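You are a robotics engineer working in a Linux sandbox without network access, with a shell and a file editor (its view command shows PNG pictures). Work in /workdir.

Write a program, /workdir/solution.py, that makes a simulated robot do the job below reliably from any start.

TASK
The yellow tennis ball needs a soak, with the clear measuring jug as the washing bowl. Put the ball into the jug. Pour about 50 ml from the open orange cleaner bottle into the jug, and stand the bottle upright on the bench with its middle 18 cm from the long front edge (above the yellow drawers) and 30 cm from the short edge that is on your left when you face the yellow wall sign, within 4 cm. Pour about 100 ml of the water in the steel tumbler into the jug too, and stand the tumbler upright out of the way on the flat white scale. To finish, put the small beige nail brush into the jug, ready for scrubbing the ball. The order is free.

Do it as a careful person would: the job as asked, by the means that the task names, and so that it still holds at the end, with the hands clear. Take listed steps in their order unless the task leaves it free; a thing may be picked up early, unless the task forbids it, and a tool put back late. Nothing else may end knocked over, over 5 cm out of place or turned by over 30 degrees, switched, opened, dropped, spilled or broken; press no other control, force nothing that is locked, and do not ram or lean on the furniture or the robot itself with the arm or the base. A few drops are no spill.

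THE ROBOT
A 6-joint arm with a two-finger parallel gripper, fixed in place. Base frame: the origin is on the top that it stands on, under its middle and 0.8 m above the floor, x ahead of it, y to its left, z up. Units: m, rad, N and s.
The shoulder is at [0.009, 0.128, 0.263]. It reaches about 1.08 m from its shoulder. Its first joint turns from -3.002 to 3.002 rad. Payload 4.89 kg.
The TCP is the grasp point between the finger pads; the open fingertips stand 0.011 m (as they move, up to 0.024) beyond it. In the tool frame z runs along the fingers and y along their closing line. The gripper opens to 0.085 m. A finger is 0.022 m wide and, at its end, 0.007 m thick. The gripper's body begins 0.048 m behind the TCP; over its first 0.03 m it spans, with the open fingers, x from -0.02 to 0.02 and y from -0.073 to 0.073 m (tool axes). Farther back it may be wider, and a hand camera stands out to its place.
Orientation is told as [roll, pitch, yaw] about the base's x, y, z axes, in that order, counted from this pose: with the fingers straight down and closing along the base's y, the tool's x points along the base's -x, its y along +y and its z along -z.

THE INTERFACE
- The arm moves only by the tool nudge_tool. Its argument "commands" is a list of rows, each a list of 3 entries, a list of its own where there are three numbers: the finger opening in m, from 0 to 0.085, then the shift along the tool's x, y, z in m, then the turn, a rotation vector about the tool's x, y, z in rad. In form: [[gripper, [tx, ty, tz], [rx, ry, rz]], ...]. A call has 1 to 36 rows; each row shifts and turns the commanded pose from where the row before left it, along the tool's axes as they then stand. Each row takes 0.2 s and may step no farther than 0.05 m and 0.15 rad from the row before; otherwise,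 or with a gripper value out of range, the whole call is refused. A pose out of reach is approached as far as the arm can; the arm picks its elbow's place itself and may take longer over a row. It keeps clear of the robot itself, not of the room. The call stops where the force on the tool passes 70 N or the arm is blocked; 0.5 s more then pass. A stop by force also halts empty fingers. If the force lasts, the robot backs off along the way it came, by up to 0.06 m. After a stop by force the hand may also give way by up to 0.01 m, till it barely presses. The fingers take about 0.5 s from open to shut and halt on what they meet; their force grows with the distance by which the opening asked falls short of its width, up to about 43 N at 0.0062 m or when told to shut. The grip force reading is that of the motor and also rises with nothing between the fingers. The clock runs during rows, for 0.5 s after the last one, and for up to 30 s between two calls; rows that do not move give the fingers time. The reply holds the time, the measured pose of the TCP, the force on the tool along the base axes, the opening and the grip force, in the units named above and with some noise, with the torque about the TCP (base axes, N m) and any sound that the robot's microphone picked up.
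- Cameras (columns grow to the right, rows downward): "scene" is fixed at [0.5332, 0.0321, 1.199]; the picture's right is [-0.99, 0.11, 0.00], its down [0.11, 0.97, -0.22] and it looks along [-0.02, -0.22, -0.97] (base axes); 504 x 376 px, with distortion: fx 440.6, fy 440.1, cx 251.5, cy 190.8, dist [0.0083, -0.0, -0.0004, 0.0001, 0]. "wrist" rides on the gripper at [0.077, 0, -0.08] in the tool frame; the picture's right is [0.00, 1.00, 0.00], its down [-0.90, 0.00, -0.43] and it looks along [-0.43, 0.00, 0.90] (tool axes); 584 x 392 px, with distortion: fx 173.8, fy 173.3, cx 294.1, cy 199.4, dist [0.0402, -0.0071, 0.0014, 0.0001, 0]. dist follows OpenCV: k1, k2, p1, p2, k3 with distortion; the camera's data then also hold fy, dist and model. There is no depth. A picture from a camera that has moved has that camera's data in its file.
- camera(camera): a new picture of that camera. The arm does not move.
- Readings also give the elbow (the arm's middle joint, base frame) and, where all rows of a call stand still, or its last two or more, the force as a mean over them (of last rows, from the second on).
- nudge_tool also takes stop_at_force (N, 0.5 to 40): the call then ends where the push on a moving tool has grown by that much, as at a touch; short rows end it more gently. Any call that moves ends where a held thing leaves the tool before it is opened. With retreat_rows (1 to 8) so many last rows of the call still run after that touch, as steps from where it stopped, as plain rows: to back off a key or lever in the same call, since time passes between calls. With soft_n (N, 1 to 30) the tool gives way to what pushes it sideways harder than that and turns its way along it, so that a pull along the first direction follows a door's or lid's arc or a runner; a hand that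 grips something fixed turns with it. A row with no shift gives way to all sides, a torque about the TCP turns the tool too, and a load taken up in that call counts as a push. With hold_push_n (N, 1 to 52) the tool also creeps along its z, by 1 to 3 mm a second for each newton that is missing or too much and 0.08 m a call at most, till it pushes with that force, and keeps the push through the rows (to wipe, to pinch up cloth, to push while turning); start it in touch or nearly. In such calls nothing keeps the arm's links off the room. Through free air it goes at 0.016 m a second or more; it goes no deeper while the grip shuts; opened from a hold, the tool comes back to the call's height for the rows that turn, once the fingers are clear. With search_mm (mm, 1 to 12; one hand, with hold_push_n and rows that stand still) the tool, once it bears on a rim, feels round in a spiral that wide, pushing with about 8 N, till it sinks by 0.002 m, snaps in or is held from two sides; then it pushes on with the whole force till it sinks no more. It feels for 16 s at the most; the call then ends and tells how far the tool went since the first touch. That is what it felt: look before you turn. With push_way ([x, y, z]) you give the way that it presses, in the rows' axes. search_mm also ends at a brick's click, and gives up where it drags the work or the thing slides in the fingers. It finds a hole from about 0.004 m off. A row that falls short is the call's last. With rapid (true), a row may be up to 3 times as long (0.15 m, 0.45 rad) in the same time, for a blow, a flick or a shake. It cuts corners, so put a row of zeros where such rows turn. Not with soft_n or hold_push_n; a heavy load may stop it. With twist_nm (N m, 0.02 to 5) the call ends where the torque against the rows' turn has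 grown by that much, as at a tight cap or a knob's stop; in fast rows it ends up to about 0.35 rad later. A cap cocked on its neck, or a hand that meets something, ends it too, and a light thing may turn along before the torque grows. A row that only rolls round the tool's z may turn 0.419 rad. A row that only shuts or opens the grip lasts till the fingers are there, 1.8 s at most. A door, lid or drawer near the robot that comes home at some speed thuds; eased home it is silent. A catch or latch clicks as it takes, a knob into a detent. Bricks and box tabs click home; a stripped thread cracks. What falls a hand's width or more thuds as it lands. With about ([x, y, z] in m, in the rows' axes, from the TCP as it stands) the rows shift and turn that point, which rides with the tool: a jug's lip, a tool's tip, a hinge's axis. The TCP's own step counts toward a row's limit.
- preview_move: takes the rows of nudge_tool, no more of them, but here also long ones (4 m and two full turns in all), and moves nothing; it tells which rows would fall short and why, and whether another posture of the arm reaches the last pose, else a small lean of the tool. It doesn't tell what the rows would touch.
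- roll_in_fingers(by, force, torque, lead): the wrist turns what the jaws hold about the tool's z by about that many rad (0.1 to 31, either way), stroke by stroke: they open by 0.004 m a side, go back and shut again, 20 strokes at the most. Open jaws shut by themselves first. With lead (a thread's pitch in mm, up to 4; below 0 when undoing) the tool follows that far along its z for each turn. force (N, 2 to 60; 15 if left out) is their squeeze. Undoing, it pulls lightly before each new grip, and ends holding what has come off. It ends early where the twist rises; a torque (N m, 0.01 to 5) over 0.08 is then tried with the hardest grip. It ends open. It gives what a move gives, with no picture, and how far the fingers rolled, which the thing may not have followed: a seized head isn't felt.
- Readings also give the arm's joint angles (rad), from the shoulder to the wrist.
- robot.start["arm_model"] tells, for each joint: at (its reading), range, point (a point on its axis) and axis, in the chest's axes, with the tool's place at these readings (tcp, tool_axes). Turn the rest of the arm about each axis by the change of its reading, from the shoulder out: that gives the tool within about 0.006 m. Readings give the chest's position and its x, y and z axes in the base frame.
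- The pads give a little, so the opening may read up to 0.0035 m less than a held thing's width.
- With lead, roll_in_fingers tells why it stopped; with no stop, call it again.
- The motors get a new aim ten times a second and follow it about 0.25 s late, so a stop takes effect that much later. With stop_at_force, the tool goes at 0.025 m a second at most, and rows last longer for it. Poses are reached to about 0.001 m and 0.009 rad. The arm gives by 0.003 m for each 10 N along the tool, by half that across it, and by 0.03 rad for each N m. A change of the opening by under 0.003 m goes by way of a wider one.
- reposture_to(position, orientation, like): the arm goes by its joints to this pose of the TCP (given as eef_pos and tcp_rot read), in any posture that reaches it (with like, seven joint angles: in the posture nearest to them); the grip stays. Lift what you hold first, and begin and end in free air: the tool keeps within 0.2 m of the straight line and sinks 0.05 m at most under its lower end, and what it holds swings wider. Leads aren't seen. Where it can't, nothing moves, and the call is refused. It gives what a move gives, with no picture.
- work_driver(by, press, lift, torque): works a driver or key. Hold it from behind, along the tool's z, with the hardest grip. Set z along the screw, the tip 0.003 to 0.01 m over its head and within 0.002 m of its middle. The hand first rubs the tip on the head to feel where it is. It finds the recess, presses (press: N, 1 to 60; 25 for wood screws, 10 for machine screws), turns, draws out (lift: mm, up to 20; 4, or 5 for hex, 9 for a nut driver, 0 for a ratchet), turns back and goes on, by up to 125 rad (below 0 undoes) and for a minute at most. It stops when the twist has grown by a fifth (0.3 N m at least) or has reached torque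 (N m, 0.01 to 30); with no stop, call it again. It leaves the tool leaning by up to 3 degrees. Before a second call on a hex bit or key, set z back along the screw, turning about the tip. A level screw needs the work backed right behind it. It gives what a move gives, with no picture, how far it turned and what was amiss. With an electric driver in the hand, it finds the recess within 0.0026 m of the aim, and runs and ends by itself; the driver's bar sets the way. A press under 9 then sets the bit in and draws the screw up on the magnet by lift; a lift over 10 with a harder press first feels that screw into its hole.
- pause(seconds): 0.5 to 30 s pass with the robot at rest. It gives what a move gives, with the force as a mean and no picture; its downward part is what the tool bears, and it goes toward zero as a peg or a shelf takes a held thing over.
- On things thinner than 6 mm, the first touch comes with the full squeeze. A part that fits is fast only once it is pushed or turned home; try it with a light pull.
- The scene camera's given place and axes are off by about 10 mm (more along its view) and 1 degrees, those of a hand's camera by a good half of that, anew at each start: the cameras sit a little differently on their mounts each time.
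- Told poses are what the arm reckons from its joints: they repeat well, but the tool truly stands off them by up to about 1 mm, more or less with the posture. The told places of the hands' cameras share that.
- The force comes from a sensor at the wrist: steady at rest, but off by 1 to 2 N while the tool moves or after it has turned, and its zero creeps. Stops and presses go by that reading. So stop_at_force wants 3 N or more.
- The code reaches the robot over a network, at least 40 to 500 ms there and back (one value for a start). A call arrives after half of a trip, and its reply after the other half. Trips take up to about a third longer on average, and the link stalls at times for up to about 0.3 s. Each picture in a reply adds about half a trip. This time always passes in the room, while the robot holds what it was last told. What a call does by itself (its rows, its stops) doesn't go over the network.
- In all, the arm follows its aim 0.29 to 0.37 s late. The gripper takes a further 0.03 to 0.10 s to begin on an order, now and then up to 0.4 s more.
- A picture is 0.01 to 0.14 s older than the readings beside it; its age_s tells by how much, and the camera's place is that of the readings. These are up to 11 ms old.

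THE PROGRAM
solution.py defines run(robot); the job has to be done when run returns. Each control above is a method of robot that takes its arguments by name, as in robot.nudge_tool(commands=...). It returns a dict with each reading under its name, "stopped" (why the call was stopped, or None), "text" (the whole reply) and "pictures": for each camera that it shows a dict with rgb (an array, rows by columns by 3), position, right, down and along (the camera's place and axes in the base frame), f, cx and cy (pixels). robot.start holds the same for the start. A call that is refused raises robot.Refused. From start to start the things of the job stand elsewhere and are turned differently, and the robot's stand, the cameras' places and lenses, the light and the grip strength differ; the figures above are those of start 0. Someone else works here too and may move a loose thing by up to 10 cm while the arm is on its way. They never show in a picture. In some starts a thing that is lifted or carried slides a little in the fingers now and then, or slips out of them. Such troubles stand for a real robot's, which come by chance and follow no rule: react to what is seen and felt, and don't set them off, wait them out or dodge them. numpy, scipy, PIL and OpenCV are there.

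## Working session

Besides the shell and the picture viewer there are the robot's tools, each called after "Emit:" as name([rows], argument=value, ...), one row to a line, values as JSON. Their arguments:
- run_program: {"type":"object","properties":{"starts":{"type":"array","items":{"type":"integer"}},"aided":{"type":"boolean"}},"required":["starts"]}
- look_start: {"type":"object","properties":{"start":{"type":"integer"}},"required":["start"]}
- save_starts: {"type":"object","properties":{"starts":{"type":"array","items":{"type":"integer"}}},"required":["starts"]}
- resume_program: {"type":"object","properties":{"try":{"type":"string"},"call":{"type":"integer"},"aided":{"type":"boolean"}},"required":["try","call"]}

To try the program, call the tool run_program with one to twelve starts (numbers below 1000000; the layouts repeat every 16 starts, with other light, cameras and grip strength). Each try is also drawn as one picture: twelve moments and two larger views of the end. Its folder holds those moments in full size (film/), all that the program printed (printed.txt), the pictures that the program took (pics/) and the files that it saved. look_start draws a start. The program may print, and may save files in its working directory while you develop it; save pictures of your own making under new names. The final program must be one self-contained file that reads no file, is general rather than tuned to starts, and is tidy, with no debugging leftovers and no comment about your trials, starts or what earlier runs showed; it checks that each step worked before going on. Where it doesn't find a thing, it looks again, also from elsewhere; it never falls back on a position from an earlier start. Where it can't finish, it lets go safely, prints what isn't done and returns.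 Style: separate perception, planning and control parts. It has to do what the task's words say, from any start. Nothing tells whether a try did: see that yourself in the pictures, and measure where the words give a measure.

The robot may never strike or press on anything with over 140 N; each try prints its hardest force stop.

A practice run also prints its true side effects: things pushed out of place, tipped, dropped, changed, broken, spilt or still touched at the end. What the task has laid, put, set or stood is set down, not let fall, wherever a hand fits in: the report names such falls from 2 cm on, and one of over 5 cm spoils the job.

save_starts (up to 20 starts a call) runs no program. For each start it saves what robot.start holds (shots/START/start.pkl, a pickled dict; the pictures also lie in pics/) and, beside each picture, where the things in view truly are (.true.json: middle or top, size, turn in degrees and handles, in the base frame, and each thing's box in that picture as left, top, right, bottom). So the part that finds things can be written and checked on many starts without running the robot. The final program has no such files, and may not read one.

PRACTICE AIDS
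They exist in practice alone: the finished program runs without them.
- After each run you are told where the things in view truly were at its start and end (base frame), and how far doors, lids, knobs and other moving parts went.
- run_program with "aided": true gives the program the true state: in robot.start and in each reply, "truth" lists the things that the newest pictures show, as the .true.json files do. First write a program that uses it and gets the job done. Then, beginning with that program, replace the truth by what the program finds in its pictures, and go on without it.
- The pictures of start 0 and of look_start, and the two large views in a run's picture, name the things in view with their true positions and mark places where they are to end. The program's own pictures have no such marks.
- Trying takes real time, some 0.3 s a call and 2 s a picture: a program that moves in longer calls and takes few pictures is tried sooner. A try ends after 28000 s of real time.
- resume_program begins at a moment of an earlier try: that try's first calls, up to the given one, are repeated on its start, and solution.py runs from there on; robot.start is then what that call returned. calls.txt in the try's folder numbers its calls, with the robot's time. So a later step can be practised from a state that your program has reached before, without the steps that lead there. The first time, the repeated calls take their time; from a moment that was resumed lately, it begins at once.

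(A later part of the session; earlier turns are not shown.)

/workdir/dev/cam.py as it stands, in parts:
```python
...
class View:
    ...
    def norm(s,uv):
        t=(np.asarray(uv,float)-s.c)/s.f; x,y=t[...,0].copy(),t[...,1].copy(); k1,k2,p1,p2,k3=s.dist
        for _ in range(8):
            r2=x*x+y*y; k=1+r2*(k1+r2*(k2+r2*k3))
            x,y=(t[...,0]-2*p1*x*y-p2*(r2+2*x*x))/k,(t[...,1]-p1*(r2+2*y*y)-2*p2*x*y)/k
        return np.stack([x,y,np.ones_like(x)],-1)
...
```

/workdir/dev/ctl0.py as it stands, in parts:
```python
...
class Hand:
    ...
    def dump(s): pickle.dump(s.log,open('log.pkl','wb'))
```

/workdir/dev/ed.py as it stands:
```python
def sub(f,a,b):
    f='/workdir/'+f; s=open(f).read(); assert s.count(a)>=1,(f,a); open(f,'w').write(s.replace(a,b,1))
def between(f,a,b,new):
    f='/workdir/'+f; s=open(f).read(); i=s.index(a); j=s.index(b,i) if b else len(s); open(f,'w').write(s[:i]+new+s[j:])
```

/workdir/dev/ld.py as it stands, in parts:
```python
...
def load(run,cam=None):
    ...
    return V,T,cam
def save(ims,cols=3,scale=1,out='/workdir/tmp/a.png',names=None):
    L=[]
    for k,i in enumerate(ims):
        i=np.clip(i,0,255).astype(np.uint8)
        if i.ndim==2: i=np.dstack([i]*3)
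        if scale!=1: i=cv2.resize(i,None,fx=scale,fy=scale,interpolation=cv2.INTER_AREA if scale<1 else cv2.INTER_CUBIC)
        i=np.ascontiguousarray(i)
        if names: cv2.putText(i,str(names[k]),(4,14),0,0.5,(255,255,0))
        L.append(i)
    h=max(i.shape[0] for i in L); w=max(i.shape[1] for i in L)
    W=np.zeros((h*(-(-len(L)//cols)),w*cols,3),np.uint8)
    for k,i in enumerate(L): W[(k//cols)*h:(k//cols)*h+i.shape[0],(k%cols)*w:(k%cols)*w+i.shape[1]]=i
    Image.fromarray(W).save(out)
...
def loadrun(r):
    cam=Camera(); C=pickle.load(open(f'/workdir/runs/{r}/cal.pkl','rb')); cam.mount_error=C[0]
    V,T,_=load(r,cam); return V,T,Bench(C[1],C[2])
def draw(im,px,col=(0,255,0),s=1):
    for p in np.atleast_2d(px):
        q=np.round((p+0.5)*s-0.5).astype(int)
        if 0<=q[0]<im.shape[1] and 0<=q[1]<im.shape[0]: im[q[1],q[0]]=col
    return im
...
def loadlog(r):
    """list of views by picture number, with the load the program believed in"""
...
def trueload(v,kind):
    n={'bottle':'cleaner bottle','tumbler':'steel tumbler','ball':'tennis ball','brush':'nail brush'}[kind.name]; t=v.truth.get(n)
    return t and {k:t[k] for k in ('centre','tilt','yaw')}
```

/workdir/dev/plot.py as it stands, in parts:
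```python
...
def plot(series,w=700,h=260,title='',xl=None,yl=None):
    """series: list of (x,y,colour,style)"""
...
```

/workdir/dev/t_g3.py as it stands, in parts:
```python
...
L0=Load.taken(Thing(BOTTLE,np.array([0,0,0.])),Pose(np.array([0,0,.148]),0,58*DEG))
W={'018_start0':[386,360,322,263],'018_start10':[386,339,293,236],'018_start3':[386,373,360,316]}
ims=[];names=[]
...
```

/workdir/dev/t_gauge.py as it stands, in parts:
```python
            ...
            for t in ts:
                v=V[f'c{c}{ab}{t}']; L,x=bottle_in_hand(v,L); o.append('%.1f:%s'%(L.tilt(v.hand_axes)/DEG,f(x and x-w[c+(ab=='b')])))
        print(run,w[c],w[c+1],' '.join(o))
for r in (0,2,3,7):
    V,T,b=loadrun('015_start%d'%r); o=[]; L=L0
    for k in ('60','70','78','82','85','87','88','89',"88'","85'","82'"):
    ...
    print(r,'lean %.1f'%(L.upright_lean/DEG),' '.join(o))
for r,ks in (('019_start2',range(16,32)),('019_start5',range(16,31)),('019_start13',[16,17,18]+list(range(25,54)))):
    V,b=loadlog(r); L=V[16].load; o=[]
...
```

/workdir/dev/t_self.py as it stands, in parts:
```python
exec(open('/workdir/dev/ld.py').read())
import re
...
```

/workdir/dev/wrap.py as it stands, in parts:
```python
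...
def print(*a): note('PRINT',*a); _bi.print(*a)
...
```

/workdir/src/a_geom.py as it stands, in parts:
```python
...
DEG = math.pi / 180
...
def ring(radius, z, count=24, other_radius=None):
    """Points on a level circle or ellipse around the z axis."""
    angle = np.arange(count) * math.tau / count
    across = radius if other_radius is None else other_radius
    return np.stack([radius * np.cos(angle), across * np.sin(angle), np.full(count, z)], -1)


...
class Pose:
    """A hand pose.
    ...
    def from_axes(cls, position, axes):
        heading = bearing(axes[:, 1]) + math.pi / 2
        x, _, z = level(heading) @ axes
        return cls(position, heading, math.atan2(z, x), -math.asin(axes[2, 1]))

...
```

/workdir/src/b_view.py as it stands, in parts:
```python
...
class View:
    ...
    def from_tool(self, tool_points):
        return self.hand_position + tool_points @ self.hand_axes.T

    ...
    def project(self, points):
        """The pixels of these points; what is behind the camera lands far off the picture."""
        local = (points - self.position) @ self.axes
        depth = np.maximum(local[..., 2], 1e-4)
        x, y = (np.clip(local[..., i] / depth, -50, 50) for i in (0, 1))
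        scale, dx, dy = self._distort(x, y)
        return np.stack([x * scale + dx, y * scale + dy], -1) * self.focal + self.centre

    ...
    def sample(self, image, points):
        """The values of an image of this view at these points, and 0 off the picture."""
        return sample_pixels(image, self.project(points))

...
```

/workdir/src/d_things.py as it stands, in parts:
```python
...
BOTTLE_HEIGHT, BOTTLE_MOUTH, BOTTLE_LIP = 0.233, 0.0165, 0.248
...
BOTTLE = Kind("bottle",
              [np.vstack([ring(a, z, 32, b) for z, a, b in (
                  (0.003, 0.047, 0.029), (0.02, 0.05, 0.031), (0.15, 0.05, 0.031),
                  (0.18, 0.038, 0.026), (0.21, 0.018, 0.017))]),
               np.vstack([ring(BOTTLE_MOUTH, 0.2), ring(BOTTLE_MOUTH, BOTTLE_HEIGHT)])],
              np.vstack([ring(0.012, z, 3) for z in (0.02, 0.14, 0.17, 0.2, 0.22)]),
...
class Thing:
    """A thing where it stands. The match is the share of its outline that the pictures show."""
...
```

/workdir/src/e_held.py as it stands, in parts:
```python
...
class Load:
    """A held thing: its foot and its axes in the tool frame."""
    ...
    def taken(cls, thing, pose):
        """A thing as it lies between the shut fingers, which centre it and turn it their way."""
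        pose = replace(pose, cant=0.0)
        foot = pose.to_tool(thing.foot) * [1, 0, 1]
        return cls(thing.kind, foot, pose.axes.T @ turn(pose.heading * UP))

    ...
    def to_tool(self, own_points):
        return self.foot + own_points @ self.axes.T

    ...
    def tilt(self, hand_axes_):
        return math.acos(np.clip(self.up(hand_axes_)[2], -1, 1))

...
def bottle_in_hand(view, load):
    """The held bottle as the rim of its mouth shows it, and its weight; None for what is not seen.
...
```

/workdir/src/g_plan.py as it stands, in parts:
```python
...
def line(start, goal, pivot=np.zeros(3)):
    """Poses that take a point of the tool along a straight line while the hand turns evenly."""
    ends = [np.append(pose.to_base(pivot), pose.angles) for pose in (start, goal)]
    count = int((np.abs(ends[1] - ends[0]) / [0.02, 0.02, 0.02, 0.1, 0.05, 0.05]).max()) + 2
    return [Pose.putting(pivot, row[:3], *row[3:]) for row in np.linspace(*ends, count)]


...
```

```bash
cd /workdir && cat > dev/t_g4.py <<'E'
exec(open('/workdir/dev/ld.py').read())
import os
L0=Load.taken(Thing(BOTTLE,np.array([0,0,0.])),Pose(np.array([0,0,.148]),0,58*DEG))
W={'018_start0':[386,360,322,263],'018_start10':[386,339,293,236],'018_start3':[386,373,360,316]}
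D=[]
def prof(view,load):
    off_axis = np.arange(0.04, 0.017, -0.0001)
    shoulder = np.column_stack([off_axis, np.zeros_like(off_axis), 0.2473 - off_axis / 0.541])
    strips = shoulder + np.array([[[0, y, 0]] for y in (-0.0015, 0, 0.0015)])
    rgb = view.sample(cv2.GaussianBlur(view.rgb, (0, 0), 0.7),view.from_tool(load.to_tool(strips))).mean(0)
    camera = ((view.position - view.hand_position) @ view.hand_axes - load.foot) @ load.axes; ok=np.ones(len(off_axis),bool)
    for z in (BOTTLE_HEIGHT, 0.217):
        passing = camera + (shoulder - camera) * (camera[2] - z) / (camera[2] - shoulder[:, 2:])
        ok[np.linalg.norm(passing[:, :2], axis=1) > BOTTLE_MOUTH - 0.001] = 0
    return off_axis,rgb,ok,load.tilt(view.hand_axes)/DEG
for run,w in W.items():
    V,T,b=loadrun(run); L=L0
    for c in range(3):
        for ab,ts in (('a',(80,84,86)),('b',(86,84,80))):
            for t in ts:
                v=V[f'c{c}{ab}{t}']; L,x=bottle_in_hand(v,L); D.append((run+f' c{c}{ab}',w[c+(ab=='b')],*prof(v,L)))
for r in (0,2,3,7):
    V,T,b=loadrun('015_start%d'%r); L=L0
    for k in ('82','85','87',"85'","82'"):
        v=V['bottle'+k]; L,x=bottle_in_hand(v,L); D.append(('015_%d %s'%(r,'b' if "'" in k else 'a'),386,*prof(v,L)))
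for r,ks,w in (('019_start2',range(16,32),335),('019_start5',range(16,31),315)):
    V,b=loadlog(r); L=V[16].load; past=False
    for k in ks:
        v=V[k]; M,x=bottle_in_hand(v,L); L=M or L; t=L.tilt(v.hand_axes)/DEG; past|=t>90
        if 79<t<87: D.append((r+' ab'[1+past],w if past else 386,*prof(v,L)))
pickle.dump(D,open('/workdir/tmp/prof.pkl','wb'))
import matplotlib; matplotlib.use('Agg'); import matplotlib.pyplot as plt
sel=[d for d in D if d[0] in('018_start0 c0a','018_start0 c0b','018_start0 c1b','018_start10 c0b','018_start10 c1b','018_start3 c0b','019_start2b','019_start5b')]
f,ax=plt.subplots(4,6,figsize=(15,9))
for a,(n,w,off,rgb,ok,t) in zip(ax.ravel(),sel):
    for c,k in zip('rgb',range(3)): a.plot(off*1000,rgb[:,k],c)
    a.plot(off*1000,ok*10,'k'); p=t-88; a.axvline(20+(363.6-21.8*p-w)/(13.85-.5*p)); a.set_title('%s %.1f'%(n,t),fontsize=8)
plt.tight_layout(); plt.savefig('/workdir/tmp/a.png',dpi=90)
E
python3 dev/t_g4.py
```

```text
Traceback (most recent call last):
  File "/workdir/dev/t_g4.py", line 32, in <module>
    import matplotlib; matplotlib.use('Agg'); import matplotlib.pyplot as plt
    ^^^^^^^^^^^^^^^^^
ModuleNotFoundError: No module named 'matplotlib'
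```

View /workdir/tmp/a.png

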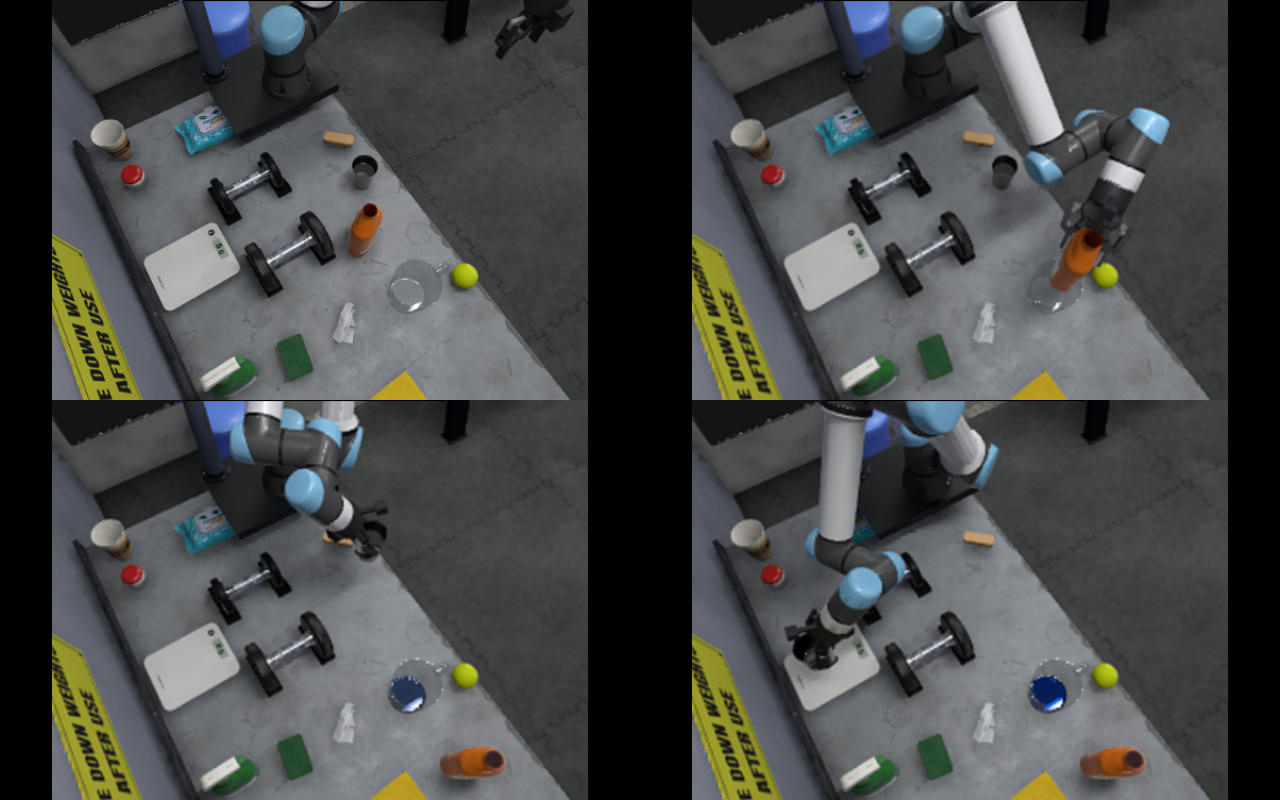

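```bash
cd /workdir && sed -i '/^import matplotlib/,$d' dev/t_g4.py && cat > dev/t_g5.py <<'E'
exec(open('/workdir/dev/ld.py').read())
D=pickle.load(open('/workdir/tmp/prof.pkl','rb'))
sel=[d for d in D if d[0] in('018_start0 c0a','018_start0 c0b','018_start0 c1b','018_start10 c0b','018_start10 c1b','018_start3 c0b','019_start2b','019_start5b')]
ims=[];names=[]
for n,w,off,rgb,ok,t in sel:
    im=np.zeros((170,230,3),np.uint8); x=np.arange(len(off))
    for k in range(3): cv2.polylines(im,[np.column_stack([x,165-rgb[:,k]*1.8]).astype(np.int32)],False,[int(255*(j==k))+60*(k==2 and j<2) for j in range(3)])
    im[167:,:len(ok)][:,ok[:230]]=200; p=t-88; xx=int((40-(20+(363.6-21.8*p-w)/(13.85-.5*p)))*10); cv2.line(im,(xx,20),(xx,165),(255,255,255)); ims.append(im); names.append('%s %.1f'%(n[4:],t))
save(ims,6,names=names)
E
python3 dev/t_g5.py
```

```text
(no output)
```

View /workdir/tmp/a.png

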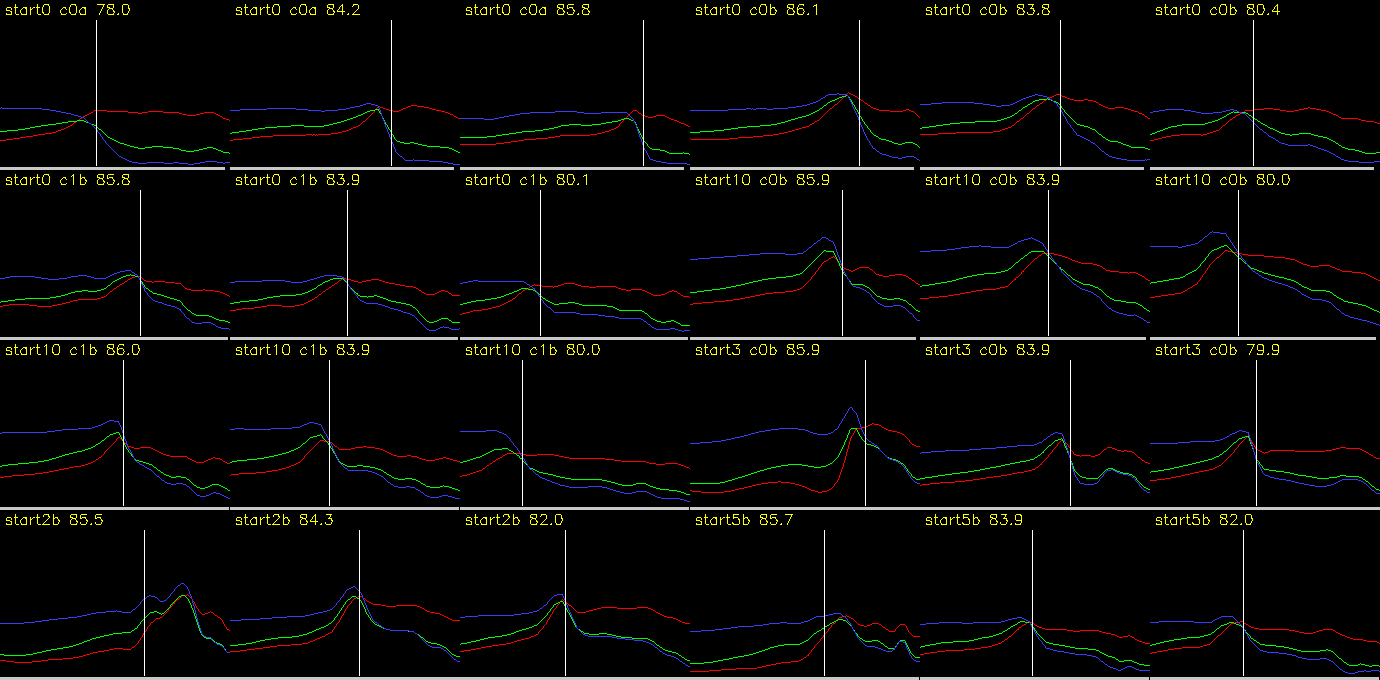

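```bash
cd /workdir && cat > dev/t_g6.py <<'E'
exec(open('/workdir/dev/ld.py').read())
D=pickle.load(open('/workdir/tmp/prof.pkl','rb'))
R=[]
for n,w,off,rgb,ok,t in D:
    red,_,blue=rgb.T
    first=np.argmax(red>blue); drop=-ndimage.gaussian_filter1d(blue,3,order=1)
    lo=max(first-8,0); tip=lo+drop[lo:first+18].argmax()
    good=first>5 and ok[lo:tip+4].all() and 79<t<87
    R.append((n,w,t,off[tip]*1000,good,drop[tip]/blue[lo],(blue/red)[:max(first-10,1)].mean()))
fit=[r for r in R if r[4] and not(r[0].startswith('015') and r[0][-1]=='b') and not (r[0][-1]=='b' and r[2]>85) and not r[0].startswith('019')]
F=lambda t,o:np.array([1,t-84,o-28,(t-84)*(o-28)])
A=np.array([F(r[2],r[3]) for r in fit]); y=np.array([r[1] for r in fit])
c=optimize.least_squares(lambda c:A@c-y,np.linalg.lstsq(A,y,rcond=None)[0],loss='soft_l1',f_scale=3).x; print(c,np.std(A@c-y))
last=None
for r in R:
    if r[0]!=last: print('\n',r[0],r[1],end=': '); last=r[0]
    print('%.1f %s (%.3f %.1f)'%(r[2],'%+.0f'%(F(r[2],r[3])@c-r[1]) if r[4] else '-',r[5],r[6]),end='  ')
E
python3 dev/t_g6.py
```

```text
[ 3.22942563e+02 -1.93276454e+01 -1.73888529e+01  3.07524597e-01] 4.9286614479524085

 018_start0 c0a 386: 78.0 - (0.027 1.9)  84.2 -6 (0.043 1.8)  85.8 +1 (0.051 2.0)  
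 018_start0 c0b 360: 86.1 +6 (0.033 1.8)  83.8 +8 (0.024 1.8)  80.4 -1 (0.018 1.8)  
 018_start0 c1a 360: 79.7 +1 (0.038 2.0)  84.2 +0 (0.053 1.9)  85.9 +1 (0.063 1.9)  
 018_start0 c1b 322: 85.8 +2 (0.029 1.7)  83.9 +3 (0.023 1.8)  80.1 -0 (0.026 2.0)  
 018_start0 c2a 322: 79.9 +16 (0.022 1.6)  83.8 +4 (0.033 1.7)  85.9 +3 (0.029 1.7)  
 018_start0 c2b 263: 86.2 +10 (0.013 1.6)  84.1 +2 (0.015 1.5)  80.3 +23 (0.018 1.5)  
 018_start10 c0a 386: 80.0 -1 (0.040 2.1)  84.0 -7 (0.047 2.1)  86.2 -3 (0.049 2.2)  
 018_start10 c0b 339: 85.9 -4 (0.029 2.0)  83.9 +1 (0.016 1.9)  80.0 -8 (0.016 1.8)  
 018_start10 c1a 339: 79.6 -0 (0.038 2.2)  84.3 +0 (0.055 2.2)  85.8 -2 (0.058 2.2)  
 018_start10 c1b 293: 86.0 -2 (0.032 2.1)  83.9 +1 (0.028 2.1)  80.0 +1 (0.026 1.9)  
 018_start10 c2a 293: 79.9 -5 (0.037 2.0)  84.2 -8 (0.046 2.1)  85.8 +1 (0.052 2.2)  
 018_start10 c2b 236: 86.0 -6 (0.029 1.9)  83.9 -4 (0.030 1.9)  80.1 +0 (0.029 1.6)  
 018_start3 c0a 386: 79.9 -1 (0.053 2.1)  84.1 -2 (0.067 2.1)  86.0 +1 (0.080 2.0)  
 018_start3 c0b 373: 85.9 -5 (0.026 4.1)  83.9 +2 (0.045 2.1)  79.9 -2 (0.041 2.0)  
 018_start3 c1a 373: 80.0 +1 (0.048 2.0)  84.2 -0 (0.070 2.0)  85.8 -1 (0.078 2.0)  
 018_start3 c1b 360: 86.0 -5 (0.059 10.2)  84.0 -0 (0.039 2.0)  79.9 -0 (0.035 2.0)  
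 018_start3 c2a 360: 79.8 -1 (0.046 2.0)  84.0 -4 (0.069 2.0)  86.1 -0 (0.072 2.0)  
 018_start3 c2b 316: 86.0 -2 (0.043 1.9)  84.1 -2 (0.041 1.9)  79.8 -1 (0.029 1.8)  
 015_0 a 386: 81.9 +1 (0.064 1.9)  85.1 +3 (0.075 2.0)  87.3 - (0.073 2.2)  
 015_0 b 386: 84.7 -57 (0.044 1.9)  81.8 -63 (0.038 1.8)  
 015_2 a 386: 78.4 - (0.042 2.0)  79.2 +6 (0.036 1.8)  81.2 +2 (0.040 1.8)  
 015_2 b 386: 78.9 - (0.023 1.8)  75.9 - (0.025 1.8)  
 015_3 a 386: 82.7 - (-0.000 0.0)  85.4 - (0.003 0.1)  87.5 - (0.003 0.0)  
 015_3 b 386: 85.3 - (0.003 0.1)  82.3 - (0.000 0.1)  
 015_7 a 386: 80.4 -2 (0.061 1.8)  82.8 -1 (0.069 1.8)  85.5 -0 (0.075 1.8)  
 015_7 b 386: 83.2 -11 (0.048 1.7)  79.9 -14 (0.040 1.7)  
 019_start2a 386: 82.2 -2 (0.054 1.9)  83.8 +1 (0.063 2.1)  86.1 +3 (0.074 1.9)  
 019_start2b 335: 85.5 +86 (0.039 2.8)  84.3 +9 (0.026 1.9)  82.0 +6 (0.028 1.9)  
 019_start5a 386: 82.0 -2 (0.058 2.1)  83.8 +1 (0.056 2.0)  86.2 +1 (0.065 2.2)  
 019_start5b 315: 85.7 +49 (0.028 6.5)  83.9 -0 (0.030 2.0)  82.0 +4 (0.028 1.9)  
```

```bash
cd /workdir && python3 - <<'E'
exec(open('dev/ed.py').read())
between('src/e_held.py',"    red, _, blue = view.sample(cv2","def tumbler_bore",'''    red, _, blue = view.sample(cv2.GaussianBlur(view.rgb, (0, 0), 0.7),
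                               view.from_tool(load.to_tool(strips))).mean(0).T
    shallow = np.argmax(red > blue) - 8
    if shallow < 0 or blue[:shallow + 1].mean() < 1.2 * red[:shallow + 1].mean():
        return None
    tip = shallow + ndimage.gaussian_filter1d(blue, 3, order=1)[shallow:shallow + 26].argmin()
    camera = ((view.position - view.hand_position) @ view.hand_axes - load.foot) @ load.axes
    for z in (BOTTLE_HEIGHT, 0.217):  # the line of sight has to pass both ends of the neck
        passing = camera + (shoulder - camera) * (camera[2] - z) / (camera[2] - shoulder[:, 2:])
        if np.linalg.norm(passing[shallow:tip + 4, :2], axis=1).max() > BOTTLE_MOUTH - 0.001:
            return None
    past, mm = load.tilt(view.hand_axes) / DEG - 84, 1000 * off_axis[tip] - 28
    return 323 - 19.3 * past - (17.4 - 0.3 * past) * mm if -5 < past < 3 else None


''')
E
python3 dev/t_gauge.py | cut -c1-420; python3 - <<'E'
exec(open('/workdir/dev/ld.py').read())
V,b=loadlog('019_start13'); last=None
for k,v in enumerate(V):
    t=v.truth.get('measuring jug'); L=trueload(v,BOTTLE)
    if 9<k<45: print(k,'%.0f'%v.reading['time'],np.round(v.hand_position,2),t and t['centre'],L and L['tilt'],'%.1f'%(Pose.from_axes(v.hand_position,v.hand_axes).lean/DEG))
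E
```

```text
sag sign 53.00000000000001
018_start0 386 360 78.0:  - 84.2: -6 85.8:  1 86.1:  7 83.8:  8 80.4: -1
018_start0 360 322 79.7:  0 84.2:  0 85.9:  1 85.8:  3 83.9:  3 80.1: -0
018_start0 322 263 79.9: 17 83.8:  4 85.9:  3 86.2: 11 84.1:  4 80.3: 21
018_start10 386 339 80.0: -1 84.0: -7 86.2: -3 85.9: -4 83.9:  1 80.0: -8
018_start10 339 293 79.6: -3 84.3:  1 85.8: -2 86.0: -2 83.9:  2 80.0:  1
018_start10 293 236 79.9: -5 84.2: -8 85.8:  1 86.0: -6 83.9: -4 80.1:  0
018_start3 386 373 79.9: -1 84.1: -2 86.0:  2 85.9: -5 83.9:  2 79.9: -2
018_start3 373 360 80.0:  1 84.2: -0 85.8: -1 86.0: -5 84.0: -0 79.9: -0
018_start3 360 316 79.8: -1 84.0: -4 86.1: -0 86.0: -2 84.1: -2 79.8: -1
0 lean 57.8 60.4:  - 70.1:  - 78.2:  - 81.8:386 85.1:390 87.3:  - 88.1:  - 88.8:  - 88.1:  - 84.7:329 81.8:322
2 lean 51.9 59.4:  - 68.9:  - 76.4:  - 78.3:  - 79.2:392 81.2:388 82.4:385 83.3:390 81.9:395 78.9:  - 75.9:  -
3 lean 58.3 60.4:  - 70.2:  - 78.5:  - 82.7:  - 85.4:  - 87.5:  - 88.3:  - 89.4:  - 88.3:  - 85.3:  - 82.3:  -
7 lean 56.1 58.7:  - 68.3:  - 76.3:  - 80.3:382 82.8:385 85.5:386 86.3:388 87.1:  - 86.3:373 83.2:376 79.9:372
019_start2 0.4/0:  - 59.6/59:  - 70.0/70:  - 78.0/78:  - 82.2/82:384 83.8/84:387 86.1/86:389 95.5/95:  - 95.5/95:  - 95.5/95:  - 95.5/95:  - 85.5/85:422 84.3/84:344 82.0/82:341 0.0/0:  - 0.2/0:  -
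019_start5 0.8/1:  - 60.0/60:  - 69.9/70:  - 78.1/78:  - 82.0/82:384 83.8/84:387 86.2/86:387 96.4/96:  - 96.5/96:  - 96.5/96:  - 85.7/86:365 83.9/84:315 82.0/82:319 0.3/0:  - 0.7/1:  -
019_start13 0.9/1:  - 59.7/60:  - 70.1/70:  - 40.3/40:  - 56.6/57:  - 70.0/70:  - 78.6/78:  - 82.2/82:418 51.7/52:  - 47.7/49:  - 28.3/26:  - 50.4/51:  - 69.6/70:  - 77.9/78:  - 82.1/82:  - 84.1/84:  - 85.7/86:  - 87.9/88:  - 87.9/88:  - 87.9/88:  - 88.0/88:  - 86.1/86:  - 83.8/84:  - 82.0/82:  - 104.3/103:  - 103.7/103:  - 103.0/103:  - 84.9/86:  - 84.0/85:  - 82.2/83:  - 1.7/1:  - 0.7/2:  -
10 38 [0.32 0.28 0.39] [0.755, -0.046, 0.073] 0 38.0
11 42 [ 0.32 -0.    0.36] [0.755, -0.046, 0.073] 0 38.3
12 52 [0.6  0.04 0.31] [0.755, -0.046, 0.073] 0 57.8
13 55 [0.6  0.   0.26] [0.755, -0.046, 0.073] 0 57.8
14 58 [ 0.6  -0.02  0.22] [0.755, -0.046, 0.073] 0 58.0
15 61 [ 0.6  -0.05  0.19] [0.755, -0.046, 0.073] 0 58.0
16 72 [ 0.6  -0.08  0.32] [0.755, -0.046, 0.073] 1 58.0
17 86 [0.78 0.07 0.26] [0.755, -0.046, 0.073] 60 -1.3
18 88 [0.78 0.08 0.24] [0.755, -0.046, 0.073] 70 -11.8
19 96 [0.76 0.   0.31] [0.755, -0.046, 0.073] 1 58.4
20 102 [0.9  0.03 0.38] [0.755, -0.046, 0.073] 46 12.0
21 105 [0.77 0.16 0.38] [0.755, -0.046, 0.073] 46 11.8
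22 108 [0.62 0.11 0.38] [0.755, -0.046, 0.073] 40 12.2
23 119 [ 0.66 -0.17  0.38] [0.755, -0.046, 0.073] 40 12.1
24 124 [ 0.76 -0.21  0.38] [0.755, -0.046, 0.073] 40 11.5
25 124 [ 0.76 -0.21  0.38] [0.755, -0.046, 0.073] 40 11.5
26 137 [ 0.7  -0.12  0.26] [0.755, -0.046, 0.073] 57 -8.1
27 140 [ 0.7  -0.13  0.24] [0.755, -0.046, 0.073] 70 -21.5
28 142 [ 0.7  -0.13  0.22] [0.755, -0.046, 0.073] 78 -29.6
29 144 [ 0.7  -0.13  0.22] [0.755, -0.046, 0.073] 82 -33.0
30 149 [ 0.71 -0.12  0.2 ] [0.755, -0.046, 0.073] 52 -7.0
31 152 [ 0.71 -0.11  0.2 ] [0.755, -0.046, 0.073] 49 -3.5
32 164 [ 0.75 -0.04  0.32] [0.775, -0.017, 0.073] 26 71.0
33 178 [ 0.71 -0.12  0.25] [0.775, -0.017, 0.073] 51 -5.8
34 181 [ 0.7  -0.13  0.24] [0.775, -0.017, 0.073] 70 -24.8
35 184 [ 0.7  -0.13  0.22] [0.775, -0.017, 0.073] 78 -33.3
36 185 [ 0.7  -0.13  0.22] [0.775, -0.017, 0.073] 82 -37.3
37 187 [ 0.7  -0.13  0.21] [0.775, -0.017, 0.073] 84 -39.3
38 189 [ 0.7  -0.13  0.21] [0.775, -0.017, 0.073] 86 -41.0
39 196 [ 0.7  -0.13  0.21] [0.775, -0.017, 0.073] 88 -43.1
40 198 [ 0.7  -0.13  0.21] [0.775, -0.017, 0.073] 88 -43.1
41 201 [ 0.7  -0.13  0.21] [0.775, -0.017, 0.073] 88 -43.1
42 203 [ 0.7  -0.13  0.21] [0.775, -0.017, 0.073] 88 -43.1
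43 205 [ 0.7  -0.13  0.21] [0.775, -0.017, 0.073] 86 -41.3
44 206 [ 0.7  -0.13  0.21] [0.775, -0.017, 0.073] 84 -39.0
```

```bash
cd /workdir && python3 - <<'E'
exec(open('/workdir/dev/ld.py').read())
L0=Load.taken(Thing(BOTTLE,np.array([0,0,0.])),Pose(np.array([0,0,.148]),0,58*DEG))
V,T,b=loadrun('015_start3'); L=L0; ims=[]
for k in ('60','82','85'):
    v=V['bottle'+k]; L,x=bottle_in_hand(v,L); im=v.rgb.copy()*1.3; print(L.grasp_point,v.truth.get('cleaner bottle',{}).get('tilt'))
    draw(im,v.project(v.from_tool(L.to_tool(ring(BOTTLE_MOUTH,BOTTLE_HEIGHT,60))))); ims.append(im[:,100:480])
save(ims,3)
E
```

```text
[-0.00811549 -0.00049184  0.1475082 ] 60
[-8.61872459e-03 -1.17575074e-04  1.46728083e-01] 83
[-0.00883046 -0.00041159  0.14667581] 85
```

View /workdir/tmp/a.png

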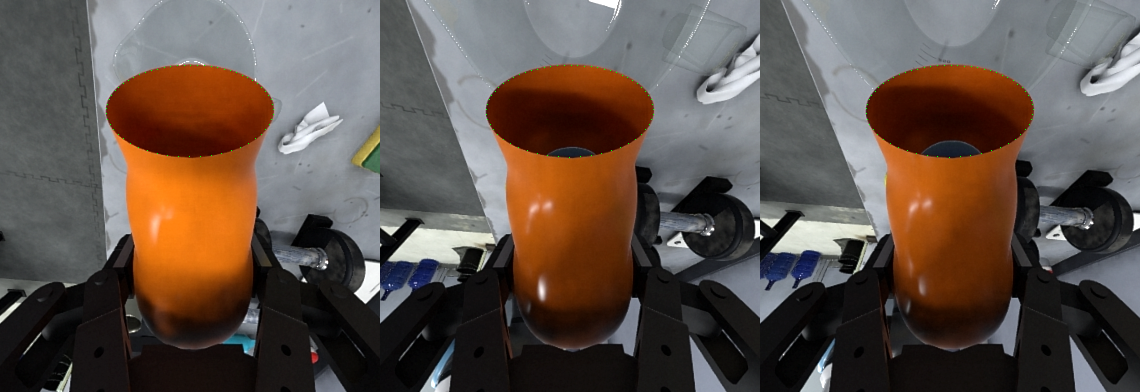

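```bash
cd /workdir && python3 - <<'E'
exec(open('dev/ed.py').read())
between('src/e_held.py',"    off_axis = np.arange(0.04","def tumbler_bore",'''    off_axis = np.arange(0.04, 0.017, -0.0001)
    shoulder = np.column_stack([off_axis, np.zeros_like(off_axis), 0.2473 - off_axis / 0.541])
    camera = ((view.position - view.hand_position) @ view.hand_axes - load.foot) @ load.axes
    for z in (BOTTLE_HEIGHT, 0.217):  # the line of sight has to pass both ends of the neck
        passing = camera + (shoulder - camera) * (camera[2] - z) / (camera[2] - shoulder[:, 2:])
        shoulder = shoulder[np.linalg.norm(passing[:, :2], axis=1) < BOTTLE_MOUTH - 0.001]
    past = load.tilt(view.hand_axes) / DEG - 84
    if len(shoulder) < 30 or not -5 < past < 3:
        return None
    strips = shoulder + np.array([[[0, y, 0]] for y in (-0.0015, 0, 0.0015)])
    red, _, blue = view.sample(cv2.GaussianBlur(view.rgb, (0, 0), 0.7),
                               view.from_tool(load.to_tool(strips))).mean(0).T
    shallow = np.argmax(red > blue) - 8
    if not 0 < shallow < len(red) - 20 or blue[:shallow].mean() < 1.2 * red[:shallow].mean():
        return None
    tip = shallow + ndimage.gaussian_filter1d(blue, 3, order=1)[shallow:shallow + 26].argmin()
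    return 323 - 19.3 * past - (17.4 - 0.3 * past) * (1000 * shoulder[tip, 0] - 28)


''')
E
python3 dev/t_gauge.py | cut -c1-220 | tail -8; grep -h -n "watch" runs/019_start{2,5,8}/notes.txt | grep -v bottle | cut -c1-70 | awk '{printf "%s | ", $0} NR%2==0{print ""}' | tail -60
```

```text
018_start3 360 316 79.8: -1 84.0: -4 86.1: -0 86.0: -2 84.1: -2 79.8: -1
0 lean 57.8 60.4:  - 70.1:  - 78.2:  - 81.8:386 85.1:390 87.3:  - 88.1:  - 88.8:  - 88.1:  - 84.7:329 81.8:322
2 lean 51.9 59.4:  - 68.9:  - 76.4:  - 78.3:  - 79.2:392 81.2:388 82.4:385 83.3:390 81.9:395 78.9:  - 75.9:  -
3 lean 58.3 60.4:  - 70.2:  - 78.5:  - 82.7:385 85.4:388 87.5:  - 88.3:  - 89.4:  - 88.3:  - 85.3:338 82.3:  -
7 lean 56.1 58.7:  - 68.3:  - 76.3:  - 80.3:382 82.8:385 85.5:386 86.3:388 87.1:  - 86.3:373 83.2:376 79.9:372
019_start2 0.4/0:  - 59.6/59:  - 70.0/70:  - 78.0/78:  - 82.2/82:384 83.8/84:387 86.1/86:389 95.5/95:  - 95.5/95:  - 95.5/95:  - 95.5/95:  - 85.5/85:422 84.3/84:344 82.0/82:341 0.0/0:  - 0.2/0:  -
019_start5 0.8/1:  - 60.0/60:  - 69.9/70:  - 78.1/78:  - 82.0/82:384 83.8/84:387 86.2/86:387 96.4/96:  - 96.5/96:  - 96.5/96:  - 85.7/86:365 83.9/84:315 82.0/82:319 0.3/0:  - 0.7/1:  -
019_start13 0.9/1:  - 59.7/60:  - 70.1/70:  - 40.3/40:  - 56.6/57:  - 70.0/70:  - 78.6/78:  - 82.2/82:418 51.7/52:  - 47.7/49:  - 28.3/26:  - 50.4/51:  - 69.6/70:  - 77.9/78:  - 82.1/82:  - 84.1/84:  - 85.7/86:  - 87.9/8
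15: 89.3 c41 #17 watch jug [-0.4 -1.5] 0 0.277 | 17: 92.1 c43 #18 watch jug [0.7 1.6] 0 0.317 | 
36:160.8 c85 #35 watch jug [ 0.  -0.1] 0 0.361 | 39:164.6 c87 #36 watch tumbler [0.7 1.3] 0 0.443 | 
40:167.2 c89 #37 watch tumbler [1.2 0.3] 0 0.62 | 41:169.9 c91 #38 watch tumbler [-0.  1.] 0 0.659 | 
42:173.1 c93 #39 watch tumbler [ 0.3 -0.2] 0 0.564 | 46:196.2 c103 #41 watch jug [-0.6 -1.3] 0 0.285 | 
48:199.1 c105 #42 watch jug [0.1 0.7] 0 0.27 | 57:237.1 c122 #48 watch scale [0. 0.] 0 0 | 
61:253.8 c131 #53 watch scale [0. 0.] 0 0 | 65:275.0 c141 #57 watch tumbler [-1.4 -3.5] 0 0.717 | 
67:279.9 c143 #58 watch ball [-0.1 -0.3] 0 0.627 | 68:282.7 c145 #59 watch ball [-0.1 -0.8] 0 0.629 | 
69:285.4 c147 #60 watch ball [-0.1  0.1] 0 0.628 | 70:288.5 c149 #61 watch ball [-0.  0.] 0 0.581 | 
72:303.6 c155 #62 watch jug [ 0.1 -1. ] 0 0.376 | 73:306.7 c157 #63 watch jug [ 0.6 -3.2] 0 0.306 | 
74:321.4 c165 #65 watch jug [-0.1  1.5] 0 0.351 | 77:325.4 c167 #66 watch brush [-0.2  0.7] 0.912 0.653 | 
78:328.1 c169 #67 watch brush [-0.1  0.7] -0.0854 0.654 | 79:330.7 c171 #68 watch brush [-0.1  0.4] -0.554 0.609 | 
80:333.9 c173 #69 watch brush [-0.1  0.1] 0.0564 0.535 | 82:349.9 c179 #70 watch jug [-0.1  2. ] 0 0.261 | 
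83:352.8 c181 #71 watch jug [-0.2  0.7] 0 0.382 | 84:366.7 c189 #73 watch jug [-0.2  1.1] 0 0.327 | 
87:377.4 c195 #77 watch tumbler [-1.2 -2. ] 0 0.726 | 15: 97.0 c40 #17 watch jug [-2.4  1.1] 0 0.355 | 
17:100.5 c42 #18 watch jug [-0.1 -2.4] 0 0.325 | 35:197.2 c84 #34 watch jug [ 1.4 -1.3] 0 0.315 | 
38:201.5 c86 #35 watch tumbler [ 0.9 -1.6] 0 0.51 | 39:205.0 c88 #36 watch tumbler [-0.  -1.2] 0 0.628 | 
40:208.4 c90 #37 watch tumbler [ 0.3 -0.7] 0 0.595 | 41:212.4 c92 #38 watch tumbler [0.3 0.4] 0 0.519 | 
45:239.7 c102 #40 watch jug [0.8 0.3] 0 0.277 | 47:243.3 c104 #41 watch jug [0.2 1.4] 0 0.352 | 
55:292.4 c120 #46 watch scale [0. 0.] 0 0 | 59:313.1 c129 #51 watch scale [0. 0.] 0 0 | 
63:332.3 c138 #56 watch scale [0. 0.] 0 0 | 67:357.2 c148 #60 watch tumbler [-0.9 -3.5] 0 0.72 | 
69:364.3 c150 #61 watch ball [-1.2 -0.5] 0 0.648 | 70:368.0 c152 #62 watch ball [-0.7 -0.2] 0 0.648 | 
71:371.5 c154 #63 watch ball [-0.1 -0.1] 0 0.647 | 72:375.4 c156 #64 watch ball [-0.3 -0.3] 0 0.64 | 
74:393.6 c162 #65 watch jug [-1.2 -0.8] 0 0.372 | 75:397.6 c164 #66 watch jug [ 1.2 -2.7] 0 0.221 | 
76:415.1 c172 #68 watch jug [-0.5  1.6] 0 0.339 | 79:420.1 c174 #69 watch brush [0.1 1.4] -0.127 0.675 | 
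80:423.5 c176 #70 watch brush [-0.1  0.8] 0.0125 0.66 | 81:427.0 c178 #71 watch brush [-0.1  0.1] 0.209 0.639 | 
82:430.9 c180 #72 watch brush [-0.9 -0.4] 0.485 0.538 | 84:450.8 c186 #73 watch jug [-3.  -1.6] 0 0.27 | 
85:454.5 c188 #74 watch jug [0.3 3.3] 0 0.248 | 86:471.8 c196 #76 watch jug [1.6 0.8] 0 0.367 | 
89:484.9 c202 #80 watch tumbler [-0.1 -1.6] 0 0.716 | 49:196.4 c106 #27 watch jug [-0.1 -0. ] 0 0.359 | 
52:200.6 c108 #28 watch tumbler [-1.   0.7] 0 0.416 | 53:203.8 c110 #29 watch tumbler [-0.1 -0. ] 0 0.554 | 
54:206.9 c112 #30 watch tumbler [-0.   0.6] 0 0.591 | 55:210.6 c114 #31 watch tumbler [0.5 0.2] 0 0.484 | 
59:236.4 c124 #33 watch jug [-1.1 -0.1] 0 0.247 | 61:239.8 c126 #34 watch jug [-1.2 -0.6] 0 0.238 | 
69:278.8 c141 #39 watch scale [0. 0.] 0 0 | 73:295.8 c150 #44 watch scale [0. 0.] 0 0 | 
77:319.6 c160 #48 watch tumbler [-2.5 -3.7] 0 0.691 | 79:325.7 c162 #49 watch ball [-0.4 -0.9] 0 0.631 | 
80:329.1 c164 #50 watch ball [-0. -0.] 0 0.626 | 81:332.3 c166 #51 watch ball [-0.1 -0. ] 0 0.627 | 
82:336.1 c168 #52 watch ball [-0.1 -0. ] 0 0.641 | 84:353.4 c174 #53 watch jug [0.4 0.5] 0 0.325 | 
85:357.1 c176 #54 watch jug [0.1 0.3] 0 0.393 | 86:372.8 c184 #56 watch jug [ 0.2 -1.5] 0 0.394 | 
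89:377.9 c186 #57 watch brush [-0.   0.1] -0.0548 0.653 | 90:381.1 c188 #58 watch brush [-0.   1.3] -0.0442 0.655 | 
91:384.3 c190 #59 watch brush [0.  0.9] -0.21 0.649 | 92:388.0 c192 #60 watch brush [ 0.  -0.1] -0.18 0.625 | 
94:406.9 c198 #61 watch jug [ 0.6 -1.7] 0 0.349 | 95:410.4 c200 #62 watch jug [-2.7 -3.7] 0 0.381 | 
96:425.6 c208 #64 watch jug [1.3 2.9] 0 0.328 | 119:502.1 c252 #73 watch tumbler [-1.3 -1.9] 0 0.713 | 
```

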